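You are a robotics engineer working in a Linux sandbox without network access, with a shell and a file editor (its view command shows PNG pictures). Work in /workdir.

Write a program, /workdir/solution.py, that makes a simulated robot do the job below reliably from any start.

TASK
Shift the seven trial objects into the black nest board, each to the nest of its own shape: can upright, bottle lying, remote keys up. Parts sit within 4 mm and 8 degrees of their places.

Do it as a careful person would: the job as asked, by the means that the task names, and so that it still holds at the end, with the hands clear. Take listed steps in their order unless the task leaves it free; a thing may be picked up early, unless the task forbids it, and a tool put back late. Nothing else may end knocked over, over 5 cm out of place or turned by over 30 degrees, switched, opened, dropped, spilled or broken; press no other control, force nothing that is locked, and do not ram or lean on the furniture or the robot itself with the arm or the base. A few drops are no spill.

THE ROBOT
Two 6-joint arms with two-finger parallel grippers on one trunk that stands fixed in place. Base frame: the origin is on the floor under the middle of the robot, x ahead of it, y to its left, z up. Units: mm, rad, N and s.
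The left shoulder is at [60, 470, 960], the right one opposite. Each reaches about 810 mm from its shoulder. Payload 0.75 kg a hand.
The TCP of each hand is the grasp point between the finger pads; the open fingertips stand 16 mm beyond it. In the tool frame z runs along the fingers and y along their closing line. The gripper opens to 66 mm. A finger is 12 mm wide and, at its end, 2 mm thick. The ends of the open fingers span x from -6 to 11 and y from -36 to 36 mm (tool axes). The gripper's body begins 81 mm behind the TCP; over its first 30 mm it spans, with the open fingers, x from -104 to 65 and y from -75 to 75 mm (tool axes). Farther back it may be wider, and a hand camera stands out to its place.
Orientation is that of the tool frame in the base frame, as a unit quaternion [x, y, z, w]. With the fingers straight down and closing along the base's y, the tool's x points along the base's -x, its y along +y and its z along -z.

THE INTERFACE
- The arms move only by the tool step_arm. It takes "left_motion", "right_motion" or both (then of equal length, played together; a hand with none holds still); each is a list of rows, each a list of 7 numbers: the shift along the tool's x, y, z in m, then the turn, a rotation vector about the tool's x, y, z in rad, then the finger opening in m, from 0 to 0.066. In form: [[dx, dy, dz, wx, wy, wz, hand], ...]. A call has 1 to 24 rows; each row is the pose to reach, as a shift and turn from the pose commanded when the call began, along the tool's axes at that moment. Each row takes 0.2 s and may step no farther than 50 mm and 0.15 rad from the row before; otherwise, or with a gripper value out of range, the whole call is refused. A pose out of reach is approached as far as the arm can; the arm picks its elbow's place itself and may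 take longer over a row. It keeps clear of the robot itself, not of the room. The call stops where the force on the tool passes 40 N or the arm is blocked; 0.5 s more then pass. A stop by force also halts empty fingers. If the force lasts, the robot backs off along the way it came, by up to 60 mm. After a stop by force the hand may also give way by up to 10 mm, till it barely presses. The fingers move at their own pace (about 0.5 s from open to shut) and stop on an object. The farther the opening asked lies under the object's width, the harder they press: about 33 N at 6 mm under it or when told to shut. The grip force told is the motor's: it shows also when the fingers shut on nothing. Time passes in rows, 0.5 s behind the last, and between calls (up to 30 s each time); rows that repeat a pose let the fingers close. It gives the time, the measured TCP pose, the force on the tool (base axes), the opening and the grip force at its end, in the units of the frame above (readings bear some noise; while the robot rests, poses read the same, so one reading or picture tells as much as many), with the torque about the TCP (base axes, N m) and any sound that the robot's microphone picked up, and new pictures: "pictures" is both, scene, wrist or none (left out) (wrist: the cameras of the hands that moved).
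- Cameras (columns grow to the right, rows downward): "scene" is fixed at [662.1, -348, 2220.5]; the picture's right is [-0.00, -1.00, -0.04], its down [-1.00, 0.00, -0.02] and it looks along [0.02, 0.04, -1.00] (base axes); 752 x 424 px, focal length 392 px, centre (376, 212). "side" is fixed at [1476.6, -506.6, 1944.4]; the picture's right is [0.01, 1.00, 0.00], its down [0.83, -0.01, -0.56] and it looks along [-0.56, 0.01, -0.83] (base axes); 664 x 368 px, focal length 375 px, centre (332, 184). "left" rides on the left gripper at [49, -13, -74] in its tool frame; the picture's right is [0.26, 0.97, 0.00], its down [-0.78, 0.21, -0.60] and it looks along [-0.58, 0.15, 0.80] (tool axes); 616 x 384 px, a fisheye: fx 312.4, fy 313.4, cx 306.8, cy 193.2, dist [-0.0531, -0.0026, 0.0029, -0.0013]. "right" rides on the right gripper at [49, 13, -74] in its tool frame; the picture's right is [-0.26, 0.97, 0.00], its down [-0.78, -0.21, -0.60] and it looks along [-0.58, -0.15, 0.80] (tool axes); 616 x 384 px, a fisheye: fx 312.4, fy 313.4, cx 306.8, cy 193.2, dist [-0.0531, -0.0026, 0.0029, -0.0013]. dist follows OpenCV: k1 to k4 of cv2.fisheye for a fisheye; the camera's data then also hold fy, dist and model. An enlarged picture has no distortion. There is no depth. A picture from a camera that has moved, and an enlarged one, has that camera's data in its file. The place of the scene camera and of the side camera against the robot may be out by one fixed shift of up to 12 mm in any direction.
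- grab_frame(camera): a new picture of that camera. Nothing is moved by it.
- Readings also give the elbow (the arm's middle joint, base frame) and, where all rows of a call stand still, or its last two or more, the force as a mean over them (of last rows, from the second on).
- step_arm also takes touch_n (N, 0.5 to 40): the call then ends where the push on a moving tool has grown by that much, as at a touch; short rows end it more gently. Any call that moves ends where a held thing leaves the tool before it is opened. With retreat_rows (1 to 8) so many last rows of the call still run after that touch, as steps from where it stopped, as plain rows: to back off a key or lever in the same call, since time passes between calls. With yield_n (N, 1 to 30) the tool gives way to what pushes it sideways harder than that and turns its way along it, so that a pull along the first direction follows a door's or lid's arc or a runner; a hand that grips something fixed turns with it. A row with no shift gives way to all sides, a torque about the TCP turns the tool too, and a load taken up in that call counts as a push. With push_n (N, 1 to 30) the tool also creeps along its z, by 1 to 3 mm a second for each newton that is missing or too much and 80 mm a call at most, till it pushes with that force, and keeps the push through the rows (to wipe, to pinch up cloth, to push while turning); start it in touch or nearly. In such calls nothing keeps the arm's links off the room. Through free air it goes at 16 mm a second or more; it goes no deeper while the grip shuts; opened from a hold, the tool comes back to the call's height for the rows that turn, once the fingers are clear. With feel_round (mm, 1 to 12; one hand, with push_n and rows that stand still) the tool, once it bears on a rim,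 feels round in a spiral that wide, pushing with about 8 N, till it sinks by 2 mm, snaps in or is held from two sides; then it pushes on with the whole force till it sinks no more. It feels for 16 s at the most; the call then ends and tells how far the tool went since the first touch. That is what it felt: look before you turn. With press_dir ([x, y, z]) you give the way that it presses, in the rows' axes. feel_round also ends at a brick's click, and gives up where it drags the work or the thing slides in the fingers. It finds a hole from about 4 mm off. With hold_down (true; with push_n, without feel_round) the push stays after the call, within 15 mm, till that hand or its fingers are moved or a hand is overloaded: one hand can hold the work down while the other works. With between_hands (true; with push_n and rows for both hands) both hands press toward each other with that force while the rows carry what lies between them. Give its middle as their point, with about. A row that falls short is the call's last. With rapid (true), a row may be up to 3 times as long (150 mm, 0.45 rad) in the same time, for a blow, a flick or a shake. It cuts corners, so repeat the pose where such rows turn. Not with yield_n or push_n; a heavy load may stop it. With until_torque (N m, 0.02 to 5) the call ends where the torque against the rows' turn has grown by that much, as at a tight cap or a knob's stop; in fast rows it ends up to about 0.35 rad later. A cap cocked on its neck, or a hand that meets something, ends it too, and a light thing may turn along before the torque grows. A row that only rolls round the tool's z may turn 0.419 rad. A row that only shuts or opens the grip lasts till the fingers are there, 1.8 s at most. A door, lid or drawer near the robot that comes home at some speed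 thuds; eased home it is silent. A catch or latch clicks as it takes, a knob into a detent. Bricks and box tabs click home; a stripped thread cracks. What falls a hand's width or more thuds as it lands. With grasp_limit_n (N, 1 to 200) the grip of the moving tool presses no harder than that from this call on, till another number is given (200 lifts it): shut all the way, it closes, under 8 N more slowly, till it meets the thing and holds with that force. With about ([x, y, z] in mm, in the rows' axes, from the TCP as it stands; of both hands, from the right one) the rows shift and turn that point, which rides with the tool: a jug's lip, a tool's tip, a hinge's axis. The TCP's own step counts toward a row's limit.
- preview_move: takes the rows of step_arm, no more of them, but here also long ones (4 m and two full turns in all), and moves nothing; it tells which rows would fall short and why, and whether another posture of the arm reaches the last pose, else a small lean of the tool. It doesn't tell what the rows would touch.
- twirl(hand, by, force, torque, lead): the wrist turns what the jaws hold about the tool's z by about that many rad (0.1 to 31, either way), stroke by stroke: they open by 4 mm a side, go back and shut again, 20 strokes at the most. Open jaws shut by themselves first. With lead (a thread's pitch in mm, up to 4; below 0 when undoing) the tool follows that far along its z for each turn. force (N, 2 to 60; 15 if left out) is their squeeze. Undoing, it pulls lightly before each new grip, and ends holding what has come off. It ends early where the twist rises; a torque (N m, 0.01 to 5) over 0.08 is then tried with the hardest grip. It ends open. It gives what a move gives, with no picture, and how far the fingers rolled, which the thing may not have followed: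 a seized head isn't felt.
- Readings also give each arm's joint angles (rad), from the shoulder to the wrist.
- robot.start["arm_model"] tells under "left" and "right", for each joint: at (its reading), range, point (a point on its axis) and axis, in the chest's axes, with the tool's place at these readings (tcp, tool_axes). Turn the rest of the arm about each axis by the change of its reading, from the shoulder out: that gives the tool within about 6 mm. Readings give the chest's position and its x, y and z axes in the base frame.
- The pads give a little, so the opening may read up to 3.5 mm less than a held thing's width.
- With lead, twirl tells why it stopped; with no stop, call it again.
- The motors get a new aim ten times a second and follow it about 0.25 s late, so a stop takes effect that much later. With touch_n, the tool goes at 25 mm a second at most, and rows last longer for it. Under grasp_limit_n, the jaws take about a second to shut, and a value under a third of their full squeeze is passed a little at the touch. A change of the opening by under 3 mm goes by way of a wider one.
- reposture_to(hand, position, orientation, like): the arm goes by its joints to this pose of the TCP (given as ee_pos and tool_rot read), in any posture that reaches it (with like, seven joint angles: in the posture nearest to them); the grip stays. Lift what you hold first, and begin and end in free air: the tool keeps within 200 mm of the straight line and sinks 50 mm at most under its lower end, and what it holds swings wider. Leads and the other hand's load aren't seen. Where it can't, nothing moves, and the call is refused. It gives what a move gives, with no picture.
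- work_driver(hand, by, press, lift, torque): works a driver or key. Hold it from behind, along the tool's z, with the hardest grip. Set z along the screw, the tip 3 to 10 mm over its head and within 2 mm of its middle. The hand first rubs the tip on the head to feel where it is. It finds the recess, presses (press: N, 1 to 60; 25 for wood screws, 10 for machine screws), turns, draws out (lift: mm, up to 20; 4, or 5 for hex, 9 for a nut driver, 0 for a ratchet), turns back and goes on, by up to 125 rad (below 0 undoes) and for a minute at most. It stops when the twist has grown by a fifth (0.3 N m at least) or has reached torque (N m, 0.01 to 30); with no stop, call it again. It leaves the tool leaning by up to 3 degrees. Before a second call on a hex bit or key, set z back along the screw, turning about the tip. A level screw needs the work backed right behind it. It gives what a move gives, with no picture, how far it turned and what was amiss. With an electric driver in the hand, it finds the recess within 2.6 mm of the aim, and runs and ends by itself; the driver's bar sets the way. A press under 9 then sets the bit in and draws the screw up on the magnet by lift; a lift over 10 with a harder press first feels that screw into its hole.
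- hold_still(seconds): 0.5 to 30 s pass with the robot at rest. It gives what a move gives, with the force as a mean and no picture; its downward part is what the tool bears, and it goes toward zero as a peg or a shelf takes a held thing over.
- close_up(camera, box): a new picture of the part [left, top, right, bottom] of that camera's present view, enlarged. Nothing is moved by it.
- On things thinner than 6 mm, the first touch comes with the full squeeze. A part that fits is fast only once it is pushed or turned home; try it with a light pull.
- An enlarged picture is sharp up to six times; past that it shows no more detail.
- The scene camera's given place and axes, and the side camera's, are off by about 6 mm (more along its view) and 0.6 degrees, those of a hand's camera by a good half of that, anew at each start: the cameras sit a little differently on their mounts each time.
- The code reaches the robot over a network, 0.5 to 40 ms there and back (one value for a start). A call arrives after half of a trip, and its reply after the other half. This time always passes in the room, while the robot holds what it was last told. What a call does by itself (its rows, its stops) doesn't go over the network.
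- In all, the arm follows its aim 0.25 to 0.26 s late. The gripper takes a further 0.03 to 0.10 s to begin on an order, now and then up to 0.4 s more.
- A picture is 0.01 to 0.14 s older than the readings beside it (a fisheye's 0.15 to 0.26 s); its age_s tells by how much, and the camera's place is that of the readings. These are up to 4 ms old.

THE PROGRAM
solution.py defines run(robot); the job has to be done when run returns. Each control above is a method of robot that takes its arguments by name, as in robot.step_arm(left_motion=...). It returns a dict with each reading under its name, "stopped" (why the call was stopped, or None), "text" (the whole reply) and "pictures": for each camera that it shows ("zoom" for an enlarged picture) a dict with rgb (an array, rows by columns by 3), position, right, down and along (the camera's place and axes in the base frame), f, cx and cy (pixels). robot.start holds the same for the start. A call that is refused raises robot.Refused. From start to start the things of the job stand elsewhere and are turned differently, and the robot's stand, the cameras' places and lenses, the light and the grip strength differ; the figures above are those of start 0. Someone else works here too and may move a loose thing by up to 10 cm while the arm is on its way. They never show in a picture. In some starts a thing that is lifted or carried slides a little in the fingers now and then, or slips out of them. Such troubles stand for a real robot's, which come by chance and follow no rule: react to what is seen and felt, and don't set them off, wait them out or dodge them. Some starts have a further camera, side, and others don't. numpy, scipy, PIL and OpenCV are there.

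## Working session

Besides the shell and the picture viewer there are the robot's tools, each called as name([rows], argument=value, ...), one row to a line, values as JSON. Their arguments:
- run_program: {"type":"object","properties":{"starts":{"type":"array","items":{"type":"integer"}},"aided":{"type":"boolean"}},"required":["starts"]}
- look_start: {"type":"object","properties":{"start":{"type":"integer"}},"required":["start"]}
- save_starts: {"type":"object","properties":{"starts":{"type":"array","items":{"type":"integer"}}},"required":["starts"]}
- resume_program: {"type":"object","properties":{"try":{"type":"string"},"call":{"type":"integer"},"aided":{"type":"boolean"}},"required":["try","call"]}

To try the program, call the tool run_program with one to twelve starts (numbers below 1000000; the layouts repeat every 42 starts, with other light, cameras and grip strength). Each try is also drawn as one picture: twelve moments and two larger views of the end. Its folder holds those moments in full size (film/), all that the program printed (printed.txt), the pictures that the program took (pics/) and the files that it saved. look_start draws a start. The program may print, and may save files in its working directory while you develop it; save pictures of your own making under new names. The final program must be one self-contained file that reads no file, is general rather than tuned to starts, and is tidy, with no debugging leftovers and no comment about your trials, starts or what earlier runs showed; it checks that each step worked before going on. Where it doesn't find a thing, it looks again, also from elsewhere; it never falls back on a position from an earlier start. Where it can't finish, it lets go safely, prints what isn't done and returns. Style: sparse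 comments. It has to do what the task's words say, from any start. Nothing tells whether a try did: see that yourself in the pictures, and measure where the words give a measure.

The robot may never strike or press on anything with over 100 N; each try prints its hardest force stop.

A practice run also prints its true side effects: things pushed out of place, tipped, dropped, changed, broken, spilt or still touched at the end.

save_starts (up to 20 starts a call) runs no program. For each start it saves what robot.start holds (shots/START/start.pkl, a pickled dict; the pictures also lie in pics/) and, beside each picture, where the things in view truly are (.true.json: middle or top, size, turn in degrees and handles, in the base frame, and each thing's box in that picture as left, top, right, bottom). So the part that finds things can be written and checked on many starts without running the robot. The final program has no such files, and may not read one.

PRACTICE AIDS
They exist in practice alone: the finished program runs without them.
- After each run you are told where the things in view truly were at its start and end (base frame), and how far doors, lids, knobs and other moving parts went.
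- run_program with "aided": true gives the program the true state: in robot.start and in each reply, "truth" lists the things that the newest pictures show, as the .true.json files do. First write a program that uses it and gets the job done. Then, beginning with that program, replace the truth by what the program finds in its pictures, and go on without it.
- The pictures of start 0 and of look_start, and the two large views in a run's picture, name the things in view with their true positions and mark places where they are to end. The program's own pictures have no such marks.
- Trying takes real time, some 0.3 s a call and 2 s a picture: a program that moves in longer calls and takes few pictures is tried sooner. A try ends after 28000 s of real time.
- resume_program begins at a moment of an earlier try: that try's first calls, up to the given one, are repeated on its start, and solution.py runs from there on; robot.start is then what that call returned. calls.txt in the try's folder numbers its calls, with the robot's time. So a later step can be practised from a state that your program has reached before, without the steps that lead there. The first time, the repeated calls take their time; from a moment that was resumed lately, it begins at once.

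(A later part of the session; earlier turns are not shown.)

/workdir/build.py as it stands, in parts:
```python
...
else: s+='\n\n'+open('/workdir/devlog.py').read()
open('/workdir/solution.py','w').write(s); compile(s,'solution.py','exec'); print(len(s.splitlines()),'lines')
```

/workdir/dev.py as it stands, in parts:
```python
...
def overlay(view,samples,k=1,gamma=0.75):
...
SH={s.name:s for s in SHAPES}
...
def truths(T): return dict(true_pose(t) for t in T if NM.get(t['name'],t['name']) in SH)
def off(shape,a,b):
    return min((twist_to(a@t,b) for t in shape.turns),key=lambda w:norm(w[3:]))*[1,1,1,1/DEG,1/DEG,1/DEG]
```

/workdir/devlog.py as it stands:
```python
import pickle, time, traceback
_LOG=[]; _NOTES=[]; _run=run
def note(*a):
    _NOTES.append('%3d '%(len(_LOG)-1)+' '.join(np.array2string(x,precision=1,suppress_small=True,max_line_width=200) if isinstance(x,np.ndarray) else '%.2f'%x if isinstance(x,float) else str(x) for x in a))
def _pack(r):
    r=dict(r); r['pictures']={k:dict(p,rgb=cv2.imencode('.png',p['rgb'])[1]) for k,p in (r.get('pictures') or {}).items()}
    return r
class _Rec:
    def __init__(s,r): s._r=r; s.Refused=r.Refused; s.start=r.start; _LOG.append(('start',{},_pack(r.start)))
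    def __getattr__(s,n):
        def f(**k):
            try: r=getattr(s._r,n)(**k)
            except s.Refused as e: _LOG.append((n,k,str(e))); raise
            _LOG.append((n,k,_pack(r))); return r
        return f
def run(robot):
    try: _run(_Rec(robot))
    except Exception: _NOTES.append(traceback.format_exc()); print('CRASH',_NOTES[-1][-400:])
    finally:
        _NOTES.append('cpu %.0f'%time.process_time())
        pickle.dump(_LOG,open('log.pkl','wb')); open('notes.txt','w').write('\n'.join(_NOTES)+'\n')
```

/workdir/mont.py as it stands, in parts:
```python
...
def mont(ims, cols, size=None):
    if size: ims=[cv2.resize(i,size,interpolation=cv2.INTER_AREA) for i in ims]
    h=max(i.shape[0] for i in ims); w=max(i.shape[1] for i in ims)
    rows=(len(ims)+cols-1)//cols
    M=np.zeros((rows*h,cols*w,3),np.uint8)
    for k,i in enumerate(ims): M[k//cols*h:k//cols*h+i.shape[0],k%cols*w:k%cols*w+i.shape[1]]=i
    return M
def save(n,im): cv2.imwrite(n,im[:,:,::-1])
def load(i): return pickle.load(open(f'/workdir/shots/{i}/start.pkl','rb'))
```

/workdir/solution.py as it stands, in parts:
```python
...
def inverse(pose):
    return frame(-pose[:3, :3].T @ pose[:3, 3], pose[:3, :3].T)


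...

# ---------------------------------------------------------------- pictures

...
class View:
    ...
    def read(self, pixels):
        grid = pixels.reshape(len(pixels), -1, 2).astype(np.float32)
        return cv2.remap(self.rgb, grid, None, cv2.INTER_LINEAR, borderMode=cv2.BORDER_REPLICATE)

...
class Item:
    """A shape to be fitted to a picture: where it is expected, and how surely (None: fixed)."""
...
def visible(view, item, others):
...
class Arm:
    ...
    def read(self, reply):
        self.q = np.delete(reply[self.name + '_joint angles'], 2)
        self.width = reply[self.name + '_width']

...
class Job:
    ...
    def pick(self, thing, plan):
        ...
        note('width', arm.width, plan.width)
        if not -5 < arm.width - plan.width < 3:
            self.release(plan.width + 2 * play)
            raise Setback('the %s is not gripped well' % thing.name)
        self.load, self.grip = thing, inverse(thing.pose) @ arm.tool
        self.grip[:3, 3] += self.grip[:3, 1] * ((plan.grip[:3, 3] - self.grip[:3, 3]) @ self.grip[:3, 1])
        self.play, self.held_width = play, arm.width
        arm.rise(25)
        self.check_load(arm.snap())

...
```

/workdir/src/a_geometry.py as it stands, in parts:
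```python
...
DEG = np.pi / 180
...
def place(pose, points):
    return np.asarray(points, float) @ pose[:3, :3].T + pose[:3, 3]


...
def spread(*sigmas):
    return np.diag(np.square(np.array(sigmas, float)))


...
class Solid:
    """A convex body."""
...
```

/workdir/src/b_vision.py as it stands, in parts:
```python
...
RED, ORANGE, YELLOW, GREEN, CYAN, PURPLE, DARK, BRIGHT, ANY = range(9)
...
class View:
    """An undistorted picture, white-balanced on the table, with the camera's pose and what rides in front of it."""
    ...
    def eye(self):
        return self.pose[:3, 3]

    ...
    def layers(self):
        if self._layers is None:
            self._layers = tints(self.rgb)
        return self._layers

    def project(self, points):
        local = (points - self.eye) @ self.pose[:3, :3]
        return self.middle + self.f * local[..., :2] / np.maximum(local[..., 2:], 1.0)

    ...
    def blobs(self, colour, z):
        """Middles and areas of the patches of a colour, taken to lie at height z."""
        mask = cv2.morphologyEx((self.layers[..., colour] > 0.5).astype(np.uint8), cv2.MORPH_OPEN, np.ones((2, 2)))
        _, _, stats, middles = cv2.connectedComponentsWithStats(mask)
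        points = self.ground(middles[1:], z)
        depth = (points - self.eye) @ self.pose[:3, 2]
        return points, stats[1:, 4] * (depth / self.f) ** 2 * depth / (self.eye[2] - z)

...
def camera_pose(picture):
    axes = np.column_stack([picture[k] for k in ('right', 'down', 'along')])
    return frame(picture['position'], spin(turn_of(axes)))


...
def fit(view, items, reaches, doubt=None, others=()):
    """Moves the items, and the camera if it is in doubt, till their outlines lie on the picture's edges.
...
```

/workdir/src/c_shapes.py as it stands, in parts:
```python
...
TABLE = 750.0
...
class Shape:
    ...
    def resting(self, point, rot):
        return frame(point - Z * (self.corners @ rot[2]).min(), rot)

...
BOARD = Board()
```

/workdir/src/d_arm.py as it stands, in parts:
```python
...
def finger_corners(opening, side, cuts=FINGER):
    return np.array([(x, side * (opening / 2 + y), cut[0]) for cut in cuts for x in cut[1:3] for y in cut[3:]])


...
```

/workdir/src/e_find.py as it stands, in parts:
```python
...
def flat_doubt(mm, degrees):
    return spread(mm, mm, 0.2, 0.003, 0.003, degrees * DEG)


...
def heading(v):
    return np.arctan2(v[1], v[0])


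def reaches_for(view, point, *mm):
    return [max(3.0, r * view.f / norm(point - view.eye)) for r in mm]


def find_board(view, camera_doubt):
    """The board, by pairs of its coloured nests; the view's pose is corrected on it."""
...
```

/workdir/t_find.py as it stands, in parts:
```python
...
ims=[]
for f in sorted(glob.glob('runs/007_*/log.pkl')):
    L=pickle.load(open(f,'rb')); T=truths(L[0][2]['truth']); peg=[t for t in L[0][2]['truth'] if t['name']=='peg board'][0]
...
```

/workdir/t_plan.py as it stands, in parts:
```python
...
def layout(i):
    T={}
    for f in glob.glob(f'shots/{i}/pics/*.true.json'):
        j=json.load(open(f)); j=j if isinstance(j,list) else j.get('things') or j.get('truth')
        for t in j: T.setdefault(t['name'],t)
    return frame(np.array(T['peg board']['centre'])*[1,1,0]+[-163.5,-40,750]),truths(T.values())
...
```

View /workdir/start0/pics/000_scene.png

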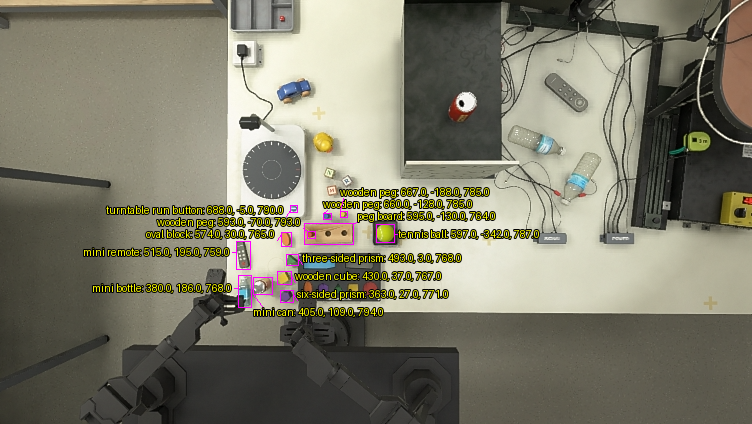

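```bash
cd /workdir; cat mont.py; cat > replay.py <<'E'
"""replay(run_dir, hooks): runs that try's own solution against its log; hooks: {'Class.method': fn(before/after)}"""
import pickle, types, numpy as np, cv2, os, sys
class Done(BaseException): pass
class Refused(Exception): pass
def unpack(r):
    r=dict(r); r['pictures']={k:dict(p,rgb=cv2.imdecode(p['rgb'],1)) for k,p in r['pictures'].items()}; return r
class Rep:
    Refused=Refused
    def __init__(s,L,upto): s.L=L; s.i=0; s.start=unpack(L[0][2]); s.upto=upto
    def __getattr__(s,n):
        def f(**k):
            s.i+=1
            if s.i>=min(len(s.L),s.upto+1): raise Done()
            assert s.L[s.i][0]==n,(s.i,n,s.L[s.i][0])
            if isinstance(s.L[s.i][2],str): raise Refused(s.L[s.i][2])
            return unpack(s.L[s.i][2])
        return f
def module(d):
    m=types.ModuleType('sol'); sys.modules['sol']=m
    exec(compile(open(d+'/solution.py').read(),d+'/solution.py','exec'),m.__dict__); return m
def replay(d,hook,upto=10**6):
    m=module(d); r=Rep(pickle.load(open(d+'/log.pkl','rb')),upto); hook(m,r)
    try: m._run(r)
    except Done: pass
    return m,r
def wrap(cls,name,before=None,after=None):
    old=getattr(cls,name)
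    def new(*a,**k):
        if before: before(*a,**k)
        out=old(*a,**k)
        if after: after(out,*a,**k)
        return out
    setattr(cls,name,new)
E
cat > r_held.py <<'E'
from dev import *
from replay import *
ims=[]
def hook(m,r):
    def after(out,job,view):
        it=m.Item(job.load.shape,m.inverse(job.grip))
        im=overlay(view,m.visible(view,it,[])); cv2.putText(im,str(r.i),(5,25),0,0.8,(255,255,0),2); ims.append((r.i,im))
    wrap(m.Job,'check_load',after=after)
replay('runs/012_start2',hook,210)
pickle.dump(ims,open('/tmp/ims.pkl','wb')); print([(i,im.shape) for i,im in ims])
save('v/a.png',mont([im for i,im in ims if i in(46,50,52,76,81,83)],3))
E
time python3 r_held.py
```

```text
import pickle, numpy as np, cv2, sys
def mont(ims, cols, size=None):
    if size: ims=[cv2.resize(i,size,interpolation=cv2.INTER_AREA) for i in ims]
    h=max(i.shape[0] for i in ims); w=max(i.shape[1] for i in ims)
    rows=(len(ims)+cols-1)//cols
    M=np.zeros((rows*h,cols*w,3),np.uint8)
    for k,i in enumerate(ims): M[k//cols*h:k//cols*h+i.shape[0],k%cols*w:k%cols*w+i.shape[1]]=i
    return M
def save(n,im): cv2.imwrite(n,im[:,:,::-1])
def load(i): return pickle.load(open(f'/workdir/shots/{i}/start.pkl','rb'))
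[(24, (616, 616, 3)), (28, (616, 616, 3)), (30, (616, 616, 3)), (46, (616, 616, 3)), (50, (616, 616, 3)), (52, (616, 616, 3)), (76, (616, 616, 3)), (81, (616, 616, 3)), (83, (616, 616, 3)), (133, (616, 616, 3)), (137, (616, 616, 3)), (139, (616, 616, 3)), (157, (616, 616, 3)), (161, (616, 616, 3)), (163, (616, 616, 3)), (180, (616, 616, 3)), (184, (616, 616, 3)), (186, (616, 616, 3)), (202, (616, 616, 3)), (206, (616, 616, 3)), (208, (616, 616, 3))]
real	1m25.434s
user	1m24.796s
sys	0m2.641s
```

View /workdir/v/a.png

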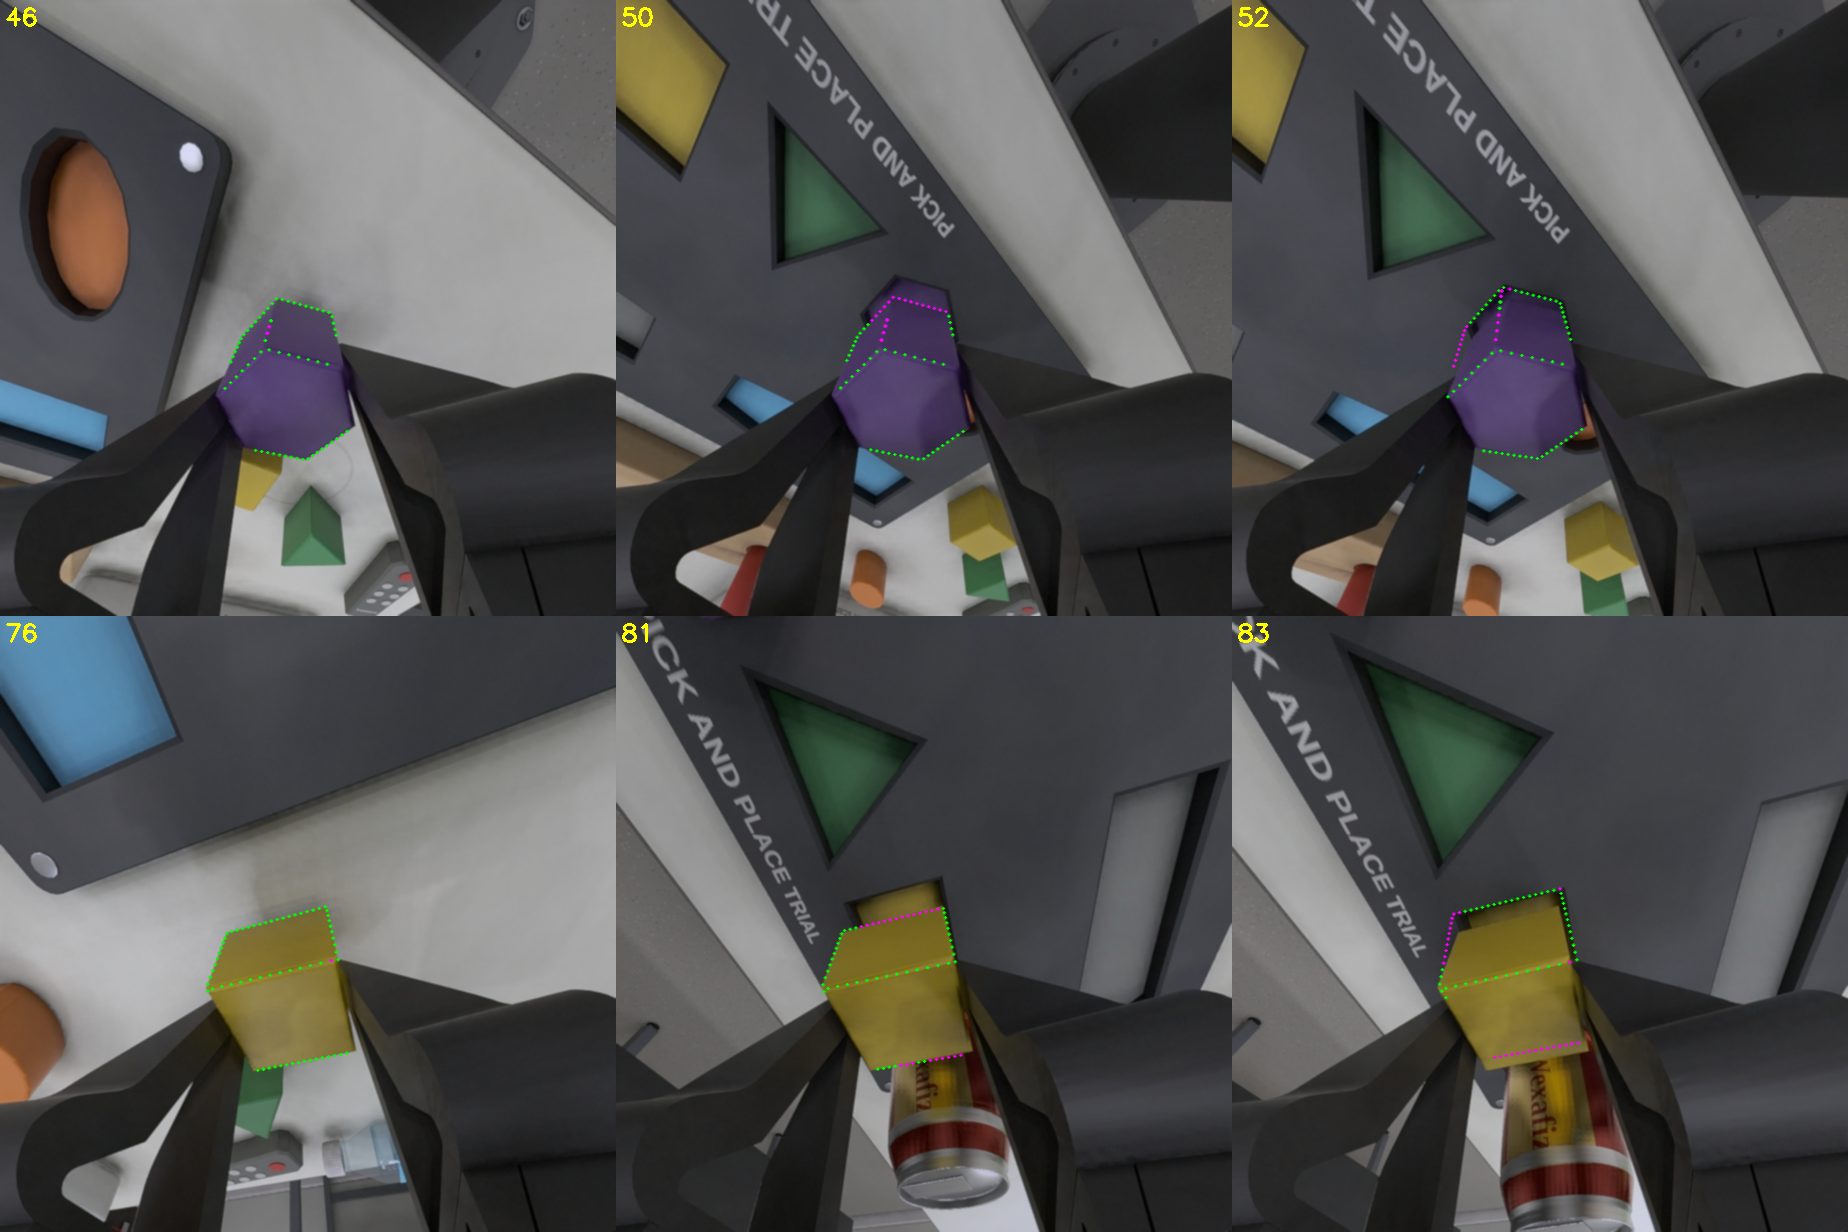

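```bash
cd /workdir; cat >> devlog.py <<'E'
_STATES={}
def _state(job,arm,**k):
    _STATES.setdefault(len(_LOG)-1,{}).update(k,arm=arm.name,tool=arm.tool,mount=arm.mount,width=arm.width,board=job.board,poses={t.name:t.pose for t in job.things},load=job.load and job.load.name,grip=job.grip)
def _watch(name,arm_of):
    old=getattr(Job,name)
    def new(job,*a,**k):
        before={t.name:t.pose for t in job.things}; g=job.grip
        try: return old(job,*a,**k)
        finally: _state(job,arm_of(job,a),**{name:(before,g)})
    setattr(Job,name,new)
_watch('locate',lambda j,a:j.arm); _watch('check_load',lambda j,a:j.arm)
E
sed -i "s#pickle.dump(_LOG,open('log.pkl','wb'));#pickle.dump(_LOG,open('log.pkl','wb')); pickle.dump(_STATES,open('states.pkl','wb'));#" devlog.py
cat > r_states.py <<'E'
from dev import *
from replay import *
S={}
def hook(m,r):
    def st(name):
        def before(job,*a): S.setdefault(r.i,{})[name]=({t.name:t.pose for t in job.things},job.grip)
        def after(out,job,*a):
            arm=job.arm; S[r.i].update(arm=arm.name,tool=arm.tool,mount=arm.mount,width=arm.width,board=job.board,poses={t.name:t.pose for t in job.things},load=job.load and job.load.name,grip=job.grip)
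        wrap(m.Job,name,before,after)
    st('locate'); st('check_load')
replay('runs/012_start2',hook)
pickle.dump(S,open('runs/012_start2/states.pkl','wb'))
E
time python3 r_states.py; tr -s ' ' < runs/012_start2/notes.txt | cut -c1-170 | grep -v located | tail -n +151 | grep -i 'bottle\|width\|aim\|down\|cpu'
```

```text
Not in their nests: bottle, six-sided prism, oval block
240 aim 17.00 [-0.4 -0.7 0.1 -0.2 -0.1 -0.1]
242 aim 12.50 [-0.8 -1.7 -0.4 -0.2 -0.2 -0.1]
243 down 4.50 [0.2 0.7 0.4 0.2 0. 0.1]
244 down 0.50 [ 0.5 1. 1.6 0.4 -0. 0.2]
247 PLAN bottle left 3.12 False 0.00
252 looser bottle 138 0.52 [ 6.3 -0.2 -9.2 3.2 -10.3 -1.9]
252 sighted bottle [333.7 155.4 767.6] 177.74 298.89 92.05
254 looser bottle 158 0.49 [ 6. 2.2 -8.6 -5.8 -8.2 -2.7]
254 TROUBLE the bottle is not where it was
257 found bottle 0.73 [-28. 363.6 17.6] True
258 PLAN bottle left 3.12 False -0.00
261 looser bottle 139 0.54 [ 5.9 0.7 -9. 6.1 -10.7 0.6]
261 sighted bottle [333.9 155.5 767.6] 177.43 298.89 92.36
263 looser bottle 158 0.49 [ 5.6 1.5 -8.7 -7.5 -8.6 -2. ]
263 TROUBLE the bottle is not where it was
266 found bottle 0.73 [-28. 363.7 17.6] True
267 PLAN bottle left 3.12 False -0.00
270 looser bottle 139 0.53 [ 6.3 -0.1 -9.5 5.2 -10.4 0.7]
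270 sighted bottle [334.3 155.5 767.6] 177.44 298.82 92.34
272 looser bottle 157 0.51 [ 6.2 2.4 -9. -5.2 -8.7 -2. ]
272 TROUBLE the bottle is not where it was
275 found bottle 0.73 [-28. 363.7 17.6] True
276 PLAN bottle left 3.12 False 0.00
279 looser bottle 139 0.51 [ 6.1 -0.7 -9.9 3. -10.6 0.6]
279 sighted bottle [333.8 155.3 767.6] 177.44 298.69 92.35
281 looser bottle 159 0.51 [ 5.5 2. -8. -4.9 -7.9 -2.1]
281 sighted bottle [333.8 155.7 767.6] 177.56 299.13 92.23
284 width 35.20 35.29
286 held bottle 187 0.32 [-0.4 0. 0.5 -0.1 -0.3 0.3] 35.20
289 held bottle 186 0.35 [-0.6 0.3 0.7 -1.4 -0.5 0.2] 35.20
290 aim 7 [-1.7 2.2 -6.2 0.6 0.4 -0.1]
291 held bottle 185 0.36 [-1.1 0.4 1.3 -1.2 -1. 0.3] 35.20
292 aim 2.50 [-1.3 -0.5 -1.5 0. 0.1 -0.2]
293 down 0.50 [ 1.3 -1.4 2.5 -0.3 -0.1 0.2]
296 looser bottle 151 0.36 [ 2.5 -3.1 -0.5 0. -3.3 -7.6]
296 TROUBLE the bottle is not where it was
299 found bottle 0.70 [-39.3 218.4 17.6] True
300 PLAN bottle right 0.04 True -0.00
304 looser bottle 143 0.51 [ 6.5 -1.6 -7.9 -3.3 -12. 1.1]
304 sighted bottle [323.1 8.7 767.7] -168.21 166.99 78.00
306 looser bottle 171 0.47 [ 4.5 -0.2 -5.6 4.9 -6. 1.3]
306 TROUBLE the bottle is not where it was
309 found bottle 0.62 [-39.6 219.3 17.6] True
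310 PLAN bottle right 0.04 True -0.00
314 looser bottle 144 0.56 [ 6.9 -1.9 -7.8 3.9 -10.5 1.7]
314 sighted bottle [323.4 8.8 767.6] -168.35 166.93 78.14
316 looser bottle 168 0.49 [ 4.4 -0.4 -6.3 4.9 -6.6 1.4]
316 TROUBLE the bottle is not where it was
319 found bottle 0.72 [-38.8 216.1 17.6] True
320 PLAN bottle right 0.04 True -0.00
324 looser bottle 143 0.54 [ 6.1 0.8 -7. -2.8 -11.2 -0.9]
324 sighted bottle [323.6 8.8 767.7] -167.86 166.88 77.65
326 looser bottle 166 0.49 [ 5.5 -0.7 -7.6 6.3 -7.3 1.4]
326 TROUBLE the bottle is not where it was
329 found bottle 0.72 [-38.8 216.2 17.6] True
330 PLAN bottle right 0.04 True -0.00
334 looser bottle 143 0.52 [ 6. 0.9 -7.6 -2.2 -11.2 -0.8]
334 sighted bottle [323.3 8.5 767.7] -167.51 166.75 77.29
336 looser bottle 166 0.49 [ 5.6 -0.1 -7.7 5.9 -7.6 0.9]
336 TROUBLE the bottle is not where it was
339 found bottle 0.72 [-38.8 216.1 17.6] True
340 PLAN bottle right 0.04 True -0.00
344 looser bottle 146 0.52 [ 4. 0.4 -5.6 -3.1 -6.7 -1.1]
344 sighted bottle [323.2 8.3 767.7] -167.73 166.63 77.52
346 looser bottle 166 0.49 [ 6.1 0.1 -7.5 7.5 -7.2 1.3]
346 TROUBLE the bottle is not where it was
349 found bottle 0.65 [-39.5 219.2 17.6] True
350 PLAN bottle right 0.04 True -0.00
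354 looser bottle 145 0.56 [ 6.6 -2.5 -9.3 4.4 -10.7 2.5]
354 sighted bottle [322.6 8.4 767.6] -168.24 167.06 78.03
356 looser bottle 166 0.48 [ 6.5 0.1 -7.1 7. -7.5 2.1]
356 TROUBLE the bottle is not where it was
359 found bottle 0.72 [-38.8 216.1 17.6] True
360 PLAN bottle right 0.04 True -0.00
364 looser bottle 144 0.59 [ 5.8 1.3 -8.5 6.1 -9.9 0.3]
364 sighted bottle [322.8 8.3 767.6] -167.48 166.78 77.27
366 looser bottle 168 0.49 [ 6. 0.1 -7.2 8.6 -6.9 2.4]
366 TROUBLE the bottle is not where it was
369 found bottle 0.72 [-38.8 216.1 17.6] True
cpu 180
real	3m21.840s
user	3m20.487s
sys	0m4.750s
```

```bash
cd /workdir; cat >> dev.py <<'E'
class Run:
    def __init__(s,d):
        d=glob.glob('/workdir/runs/'+d+'*')[0]; s.d=d; s.L=pickle.load(open(d+'/log.pkl','rb')); s.S=pickle.load(open(d+'/states.pkl','rb'))
    def pic(s,i,cam='zoom'):
        p=s.L[i][2]['pictures'][cam]; return dict(p,rgb=cv2.imdecode(p['rgb'],1))
    def view(s,i,tool_frame=False):
        st=s.S[i]; fingers=[(Solid(finger_corners(st['width'],side)),inverse(st['mount'])) for side in (1,-1)]
        if tool_frame: return View(s.pic(i),st['mount'],fingers)
        if st['load']: fingers.append((SH[st['load']].solid,inverse(st['grip']@st['mount'])))
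        return View(s.pic(i),st['tool']@st['mount'],fingers)
    def items(s,i):
        st=s.S[i]; return [Item(BOARD,st['board'])]+[Item(SH[n],p) for n,p in st['poses'].items() if p is not None and n!=st['load']]
    def show(s,i,dots=True):
        if i not in s.S: 
            p=s.pic(i); im=p['rgb'].copy()
        else:
            v=s.view(i); its=s.items(i); st=s.S[i]; S=[visible(v,m,its) for m in its]
            if st['load']:
                v.screens=v.screens[:2]; S.append(visible(v,Item(SH[st['load']],st['tool']@inverse(st['grip'])),[]))
            im=overlay(v,np.vstack(S) if dots else [])
        cv2.putText(im,str(i),(5,25),0,0.8,(255,255,0),2); return im
E
cat > show.py <<'E'
from dev import *
r=Run(sys.argv[1]); ids=[int(a) for a in sys.argv[2:] if a.lstrip('-').isdigit()]
save('v/a.png',mont([r.show(abs(i),i>0) for i in ids],3 if len(ids)!=4 else 2))
E
python3 show.py 012 252 254 286 296 304 306
```

```text
(no output)
```

View /workdir/v/a.png

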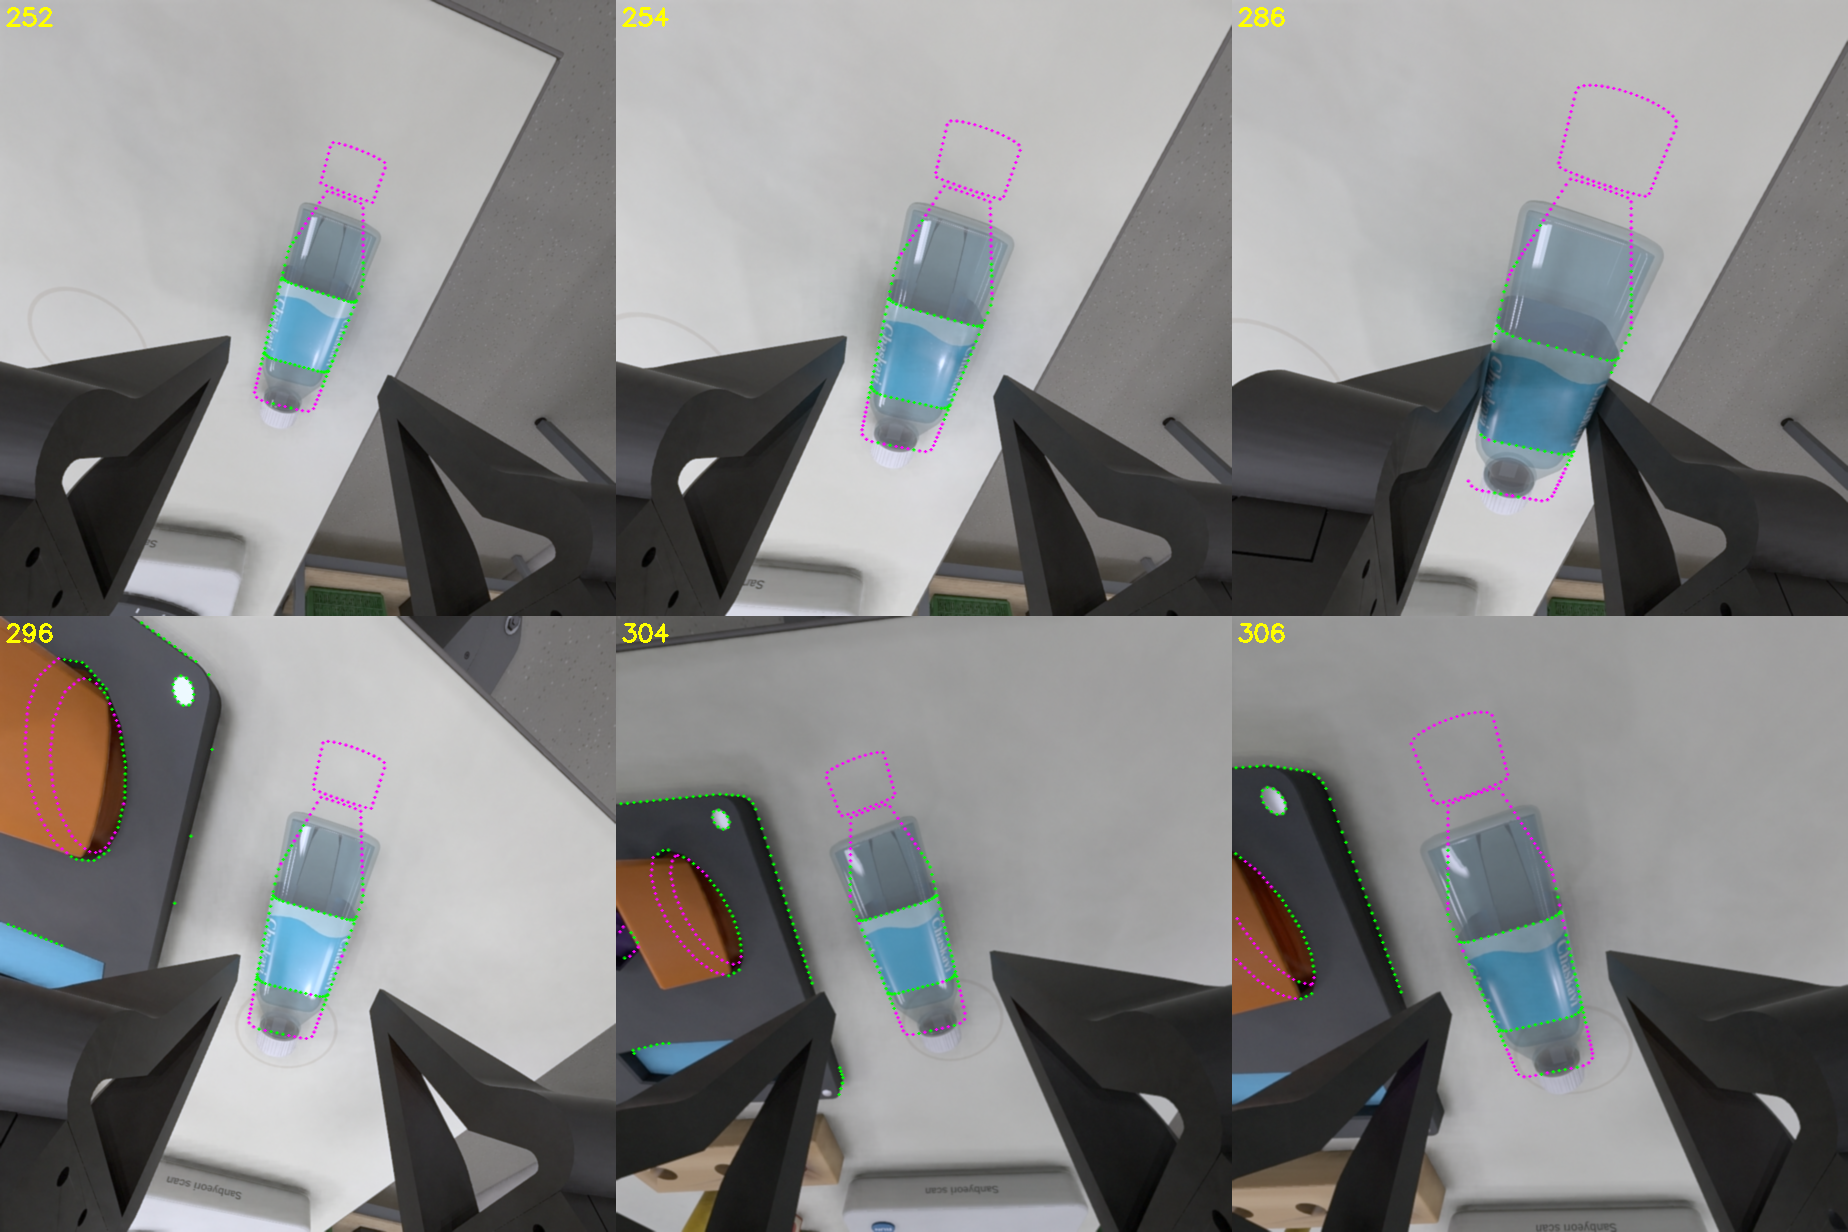

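```bash
cd /workdir; python3 - <<'E'
from dev import *
r=Run('012')
for i in (3,4,64): print(r.L[i][0],r.L[i][1],r.pic(i)['rgb'].shape,r.pic(i)['f'])
print(r.L[0][2]['pictures'].keys())
save('v/a.png',mont([r.pic(i)['rgb'] for i in (3,4,64,299)],2))
E
```

```text
close_up {'camera': 'scene', 'box': [316, 162, 537, 424]} (424, 752, 3) 641.2
close_up {'camera': 'scene', 'box': [357, 199, 509, 397]} (424, 752, 3) 848.4
close_up {'camera': 'scene', 'box': [357, 199, 509, 397]} (424, 752, 3) 848.4
dict_keys(['scene', 'right', 'left', 'side'])
```

View /workdir/v/a.png

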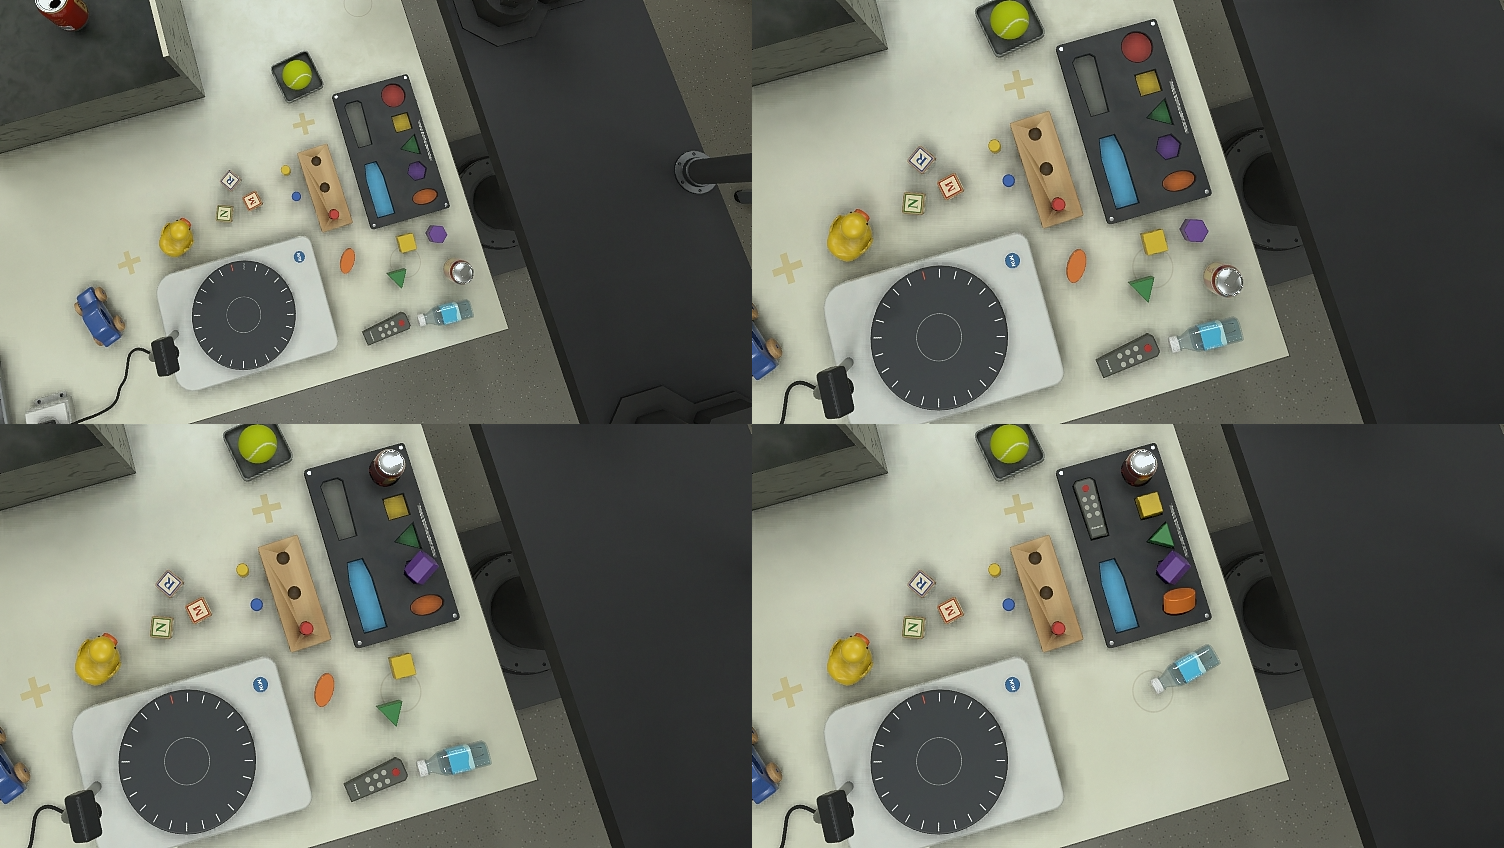

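```bash
cd /workdir; python3 - <<'E'
from t_plan import *
LAY={}
for i in range(42):
    for j in (i,i+42,i+84,i+126):
        try: B,P=layout(j)
        except KeyError: continue
        LAY[i]=(B,P); break
    else: print('no peg board in',i)
pickle.dump(LAY,open('layouts.pkl','wb'))
im=np.full((1000,1100,3),255,np.uint8)
col={'can':(255,0,0),'bottle':(0,200,255),'remote':(60,60,60),'cube':(220,200,0),'three-sided prism':(0,160,0),'six-sided prism':(130,0,200),'oval block':(255,130,0)}
px=lambda p:np.c_[(430-p[:,1])*2.5,(230-p[:,0])*2.5].astype(np.int32)
cv2.polylines(im,[cv2.convexHull(px(BOARD.corners))],True,(0,0,0),2)
for i,(B,P) in LAY.items():
    for n,p in P.items():
        q=inverse(B)@p; cv2.polylines(im,[cv2.convexHull(px(place(q,SH[n].corners)))],True,col[n],1,cv2.LINE_AA)
save('v/a.png',im[:,:800])
for n in col:
    A=np.array([np.r_[(inverse(B)@P[n])[:2,3],heading(P[n][:3,0])/DEG] for B,P in LAY.values() if n in P]); print(n,len(A),A.min(0),A.max(0))
print(sorted({tuple(B[:2,3].round()) for B,P in LAY.values()}))
print([(i,int(B[0,3]),int(B[1,3]),P['oval block'][:2,3].round().tolist()) for i,(B,P) in LAY.items() if 'oval block' in P and P['oval block'][0,3]>560])
E
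```

```text
no peg board in 28
can 41 [-102.5  182.  -178. ] [ 73.5 292.  170. ]
bottle 41 [-56.5 282.  -14. ] [ 33.5 385.   18. ]
remote 41 [  83.5  274.  -179. ] [132.5 407.  179. ]
cube 41 [ -85.5  172.  -163. ] [131.5 382.  179. ]
three-sided prism 41 [-102.27  174.89 -171.  ] [128.29 420.18 177.  ]
six-sided prism 41 [-111.5  159.  -179. ] [132.5 295.  170. ]
oval block 41 [-122.5  171.  -175. ] [183.5 379.  177. ]
[(np.float64(332.0), np.float64(-220.0)), (np.float64(332.0), np.float64(-170.0)), (np.float64(382.0), np.float64(-320.0)), (np.float64(382.0), np.float64(-270.0)), (np.float64(382.0), np.float64(-220.0)), (np.float64(382.0), np.float64(-120.0)), (np.float64(432.0), np.float64(-320.0)), (np.float64(432.0), np.float64(-270.0)), (np.float64(432.0), np.float64(-220.0)), (np.float64(432.0), np.float64(-170.0)), (np.float64(482.0), np.float64(-120.0))]
[(0, 431, -170, [574.0, 30.0]), (4, 431, -270, [615.0, 91.0]), (5, 431, -220, [600.0, -33.0]), (7, 431, -170, [586.0, 126.0]), (16, 431, -270, [563.0, -39.0]), (18, 431, -270, [567.0, -33.0]), (22, 431, -220, [563.0, -30.0]), (29, 431, -270, [582.0, -13.0]), (30, 431, -320, [564.0, -116.0]), (32, 431, -220, [601.0, 76.0]), (34, 481, -120, [624.0, 95.0]), (38, 481, -120, [588.0, 79.0])]
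```

View /workdir/v/a.png

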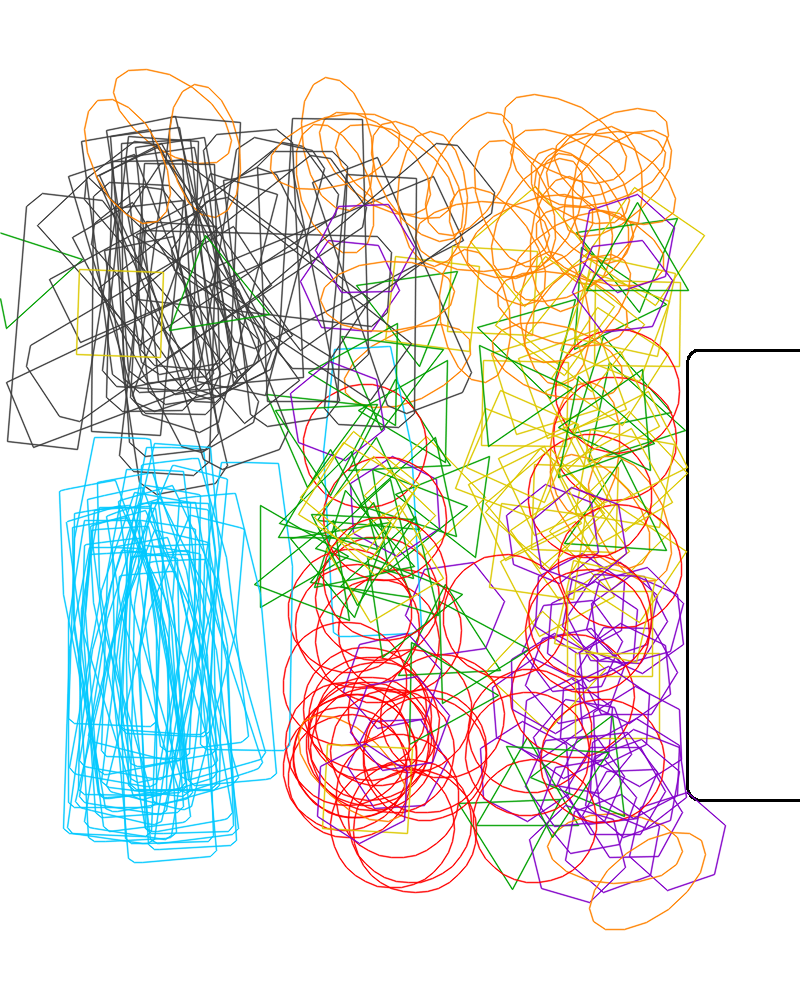

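```bash
cd /workdir; python3 - <<'E'
from t_plan import *
LAY=pickle.load(open('layouts.pkl','rb'))
ims=[]
for i,(B,P) in LAY.items():
    c=np.vstack([place(inverse(B)@p,SH[n].corners) for n,p in P.items()])
    if c[:,0].min()<-125 or c[:,1].max()>408:
        print(i,B[:2,3],c[:,0].min().round(),c[:,1].max().round())
        p=load(i)['pictures']['scene']; v=View(p,camera_pose(p)); im=p['rgb'].copy()
        f=v.project(place(B,np.array([(-120,-150,0),(-120,405,0),(250,405,0)],float))); m=v.project(place(B,np.array([[30,200,0.]])))[0].astype(int)
        im=cv2.resize(im,None,fx=3,fy=3,interpolation=cv2.INTER_CUBIC); cv2.polylines(im,[(f*3).astype(np.int32)],False,(255,0,255),1)
        im=cv2.getRectSubPix(im,(480,480),(float(m[0]*3),float(m[1]*3))); cv2.putText(im,str(i),(5,25),0,0.8,(255,255,0),2); ims.append(im)
save('v/a.png',mont(ims[:8],4))
E
```

```text
1 [ 381.5 -120. ] -126.0 396.0
4 [ 431.5 -270. ] -125.0 391.0
9 [ 431.5 -320. ] -127.0 436.0
19 [ 381.5 -270. ] -126.0 402.0
20 [ 431.5 -170. ] -131.0 396.0
21 [ 331.5 -170. ] -93.0 410.0
22 [ 431.5 -220. ] -104.0 419.0
24 [ 381.5 -270. ] -101.0 427.0
30 [ 431.5 -320. ] -127.0 383.0
36 [ 431.5 -270. ] -142.0 415.0
41 [ 381.5 -220. ] -107.0 427.0
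```

View /workdir/v/a.png

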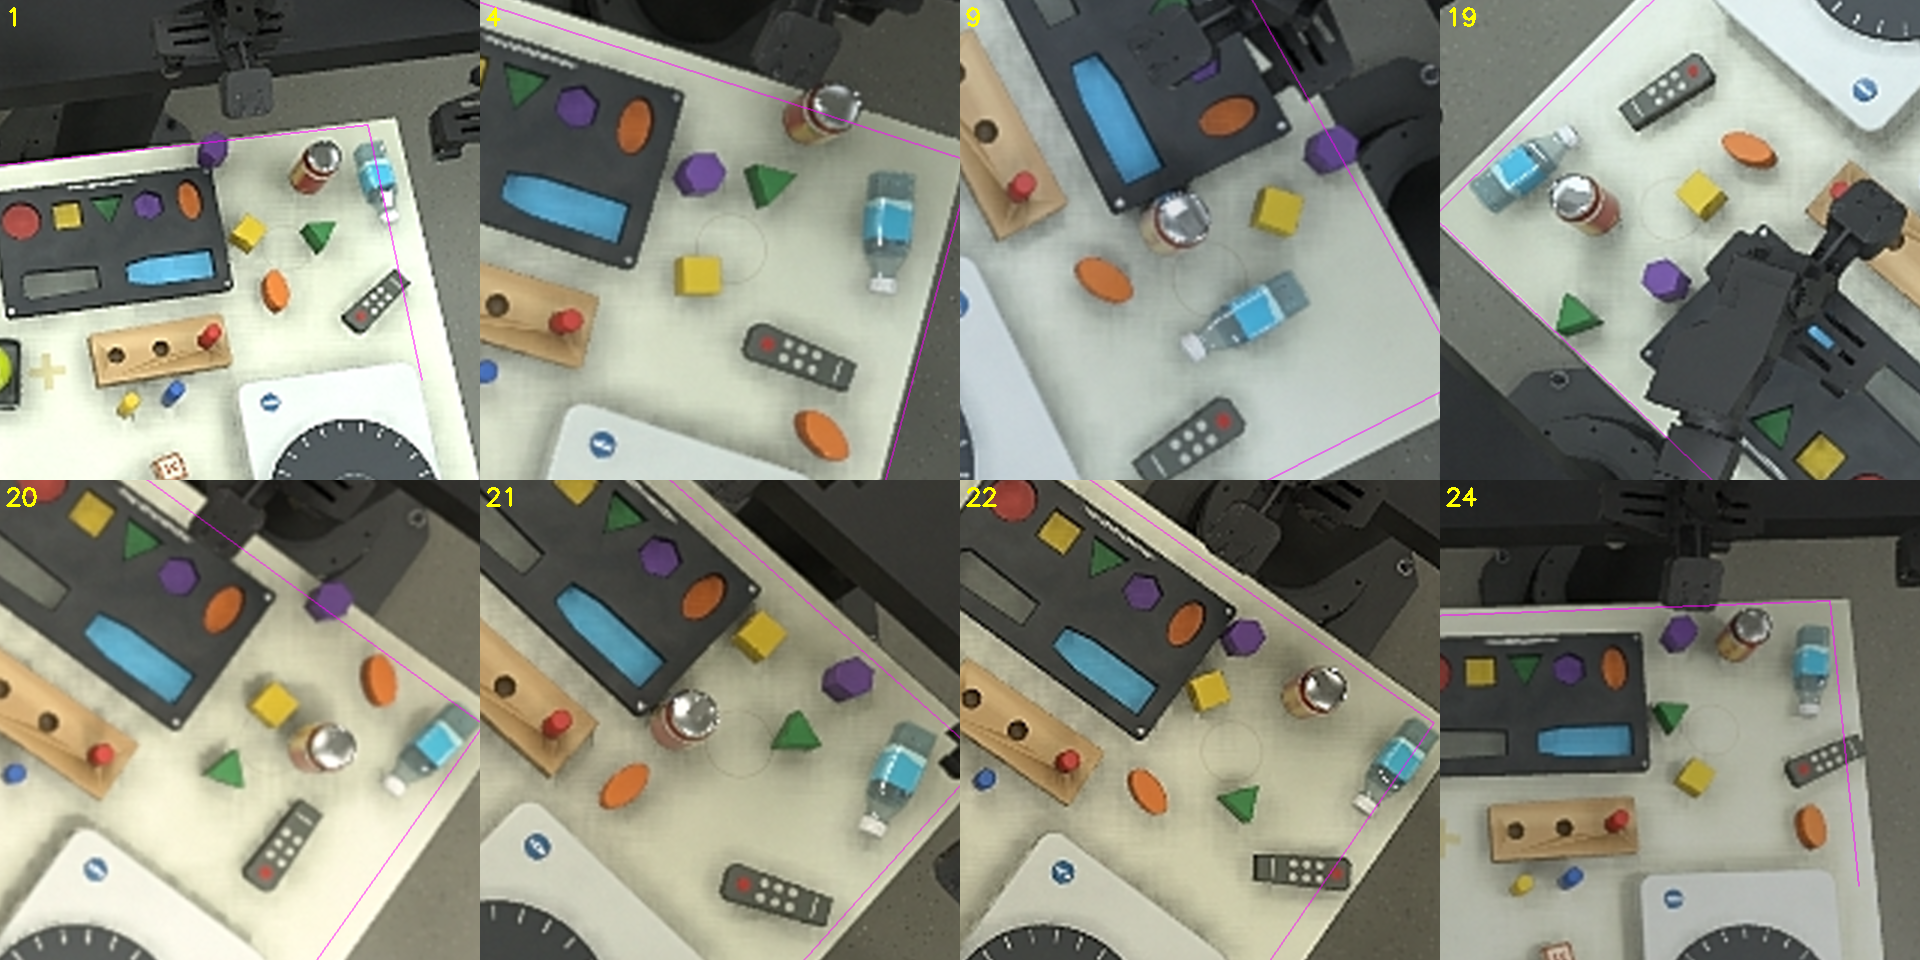

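```bash
cd /workdir; (python3 t_plan.py "[0,1,2,3,4]+list(range(29,42))" > plan_b.txt 2>&1 &); python3 - <<'E'
from dev import *
import e_find
r=Run('012'); T=truths(r.L[0][2]['truth'])
z=r.pic(4); v=View(z,camera_pose(z)); B,left=find_board(v,spread(8,8,10,.012,.012,.012)); print(B[:3,3])
for n in ('bottle','can'):
    s=SH[n]; h=place(s.resting(TABLE*Z,np.eye(3)),s.spot)[2]
    pts,ar=v.blobs(s.colour,h); print(n,T[n][:3,3],heading(T[n][:3,0])/DEG); print(np.c_[pts,ar][ar>20])
    it=Item(s,T[n],flat_doubt(15,20)); fit(v,[it],reaches_for(v,T[n][:3,3],10,7,5,3,2,1.5)); print(it.seen,it.match,off(s,T[n],it.pose))
    if n=='bottle': S=visible(v,it,[])
    else: S=np.r_[S,visible(v,it,[])]
im=overlay(v,S,5); c=v.project(T['bottle'][:3,3])*5
lay=cv2.resize((v.layers[...,[RED,ORANGE,CYAN]]*255).astype(np.uint8),None,fx=5,fy=5)
save('v/a.png',mont([cv2.getRectSubPix(m,(600,600),(c[0],c[1]-150)) for m in (im,lay)],2))
E
```

```text
[ 361.03 -209.12  750.  ]
bottle [375.   142.   767.65] -1.9999999999999916
[[ 411.15 -129.81  767.65 4885.33]
 [ 617.12  -41.77  767.65  434.22]
 [ 339.02  158.1   767.65 1962.63]
 [1046.24  -56.2   767.65   21.97]
 [1045.45   -6.    767.65   86.11]]
70 0.4714285714285714 [-2.48 10.48  0.    0.   -0.   -0.84]
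can [324.  62. 794.] -54.0
[[ 321.83 -318.85  794.   2137.9 ]
 [ 683.3  -183.67  794.     80.1 ]
 [ 521.84 -107.58  794.    385.68]
 [ 293.87   57.48  794.     46.63]
 [ 308.37   60.59  794.     41.6 ]
 [ 759.24  -60.15  794.     36.53]
 [ 318.57   79.62  794.    109.12]
 [ 449.92  141.85  794.    148.85]]
179 0.09497206703910614 [ 0.93  5.21  0.   -0.   -0.   -0.53]
```

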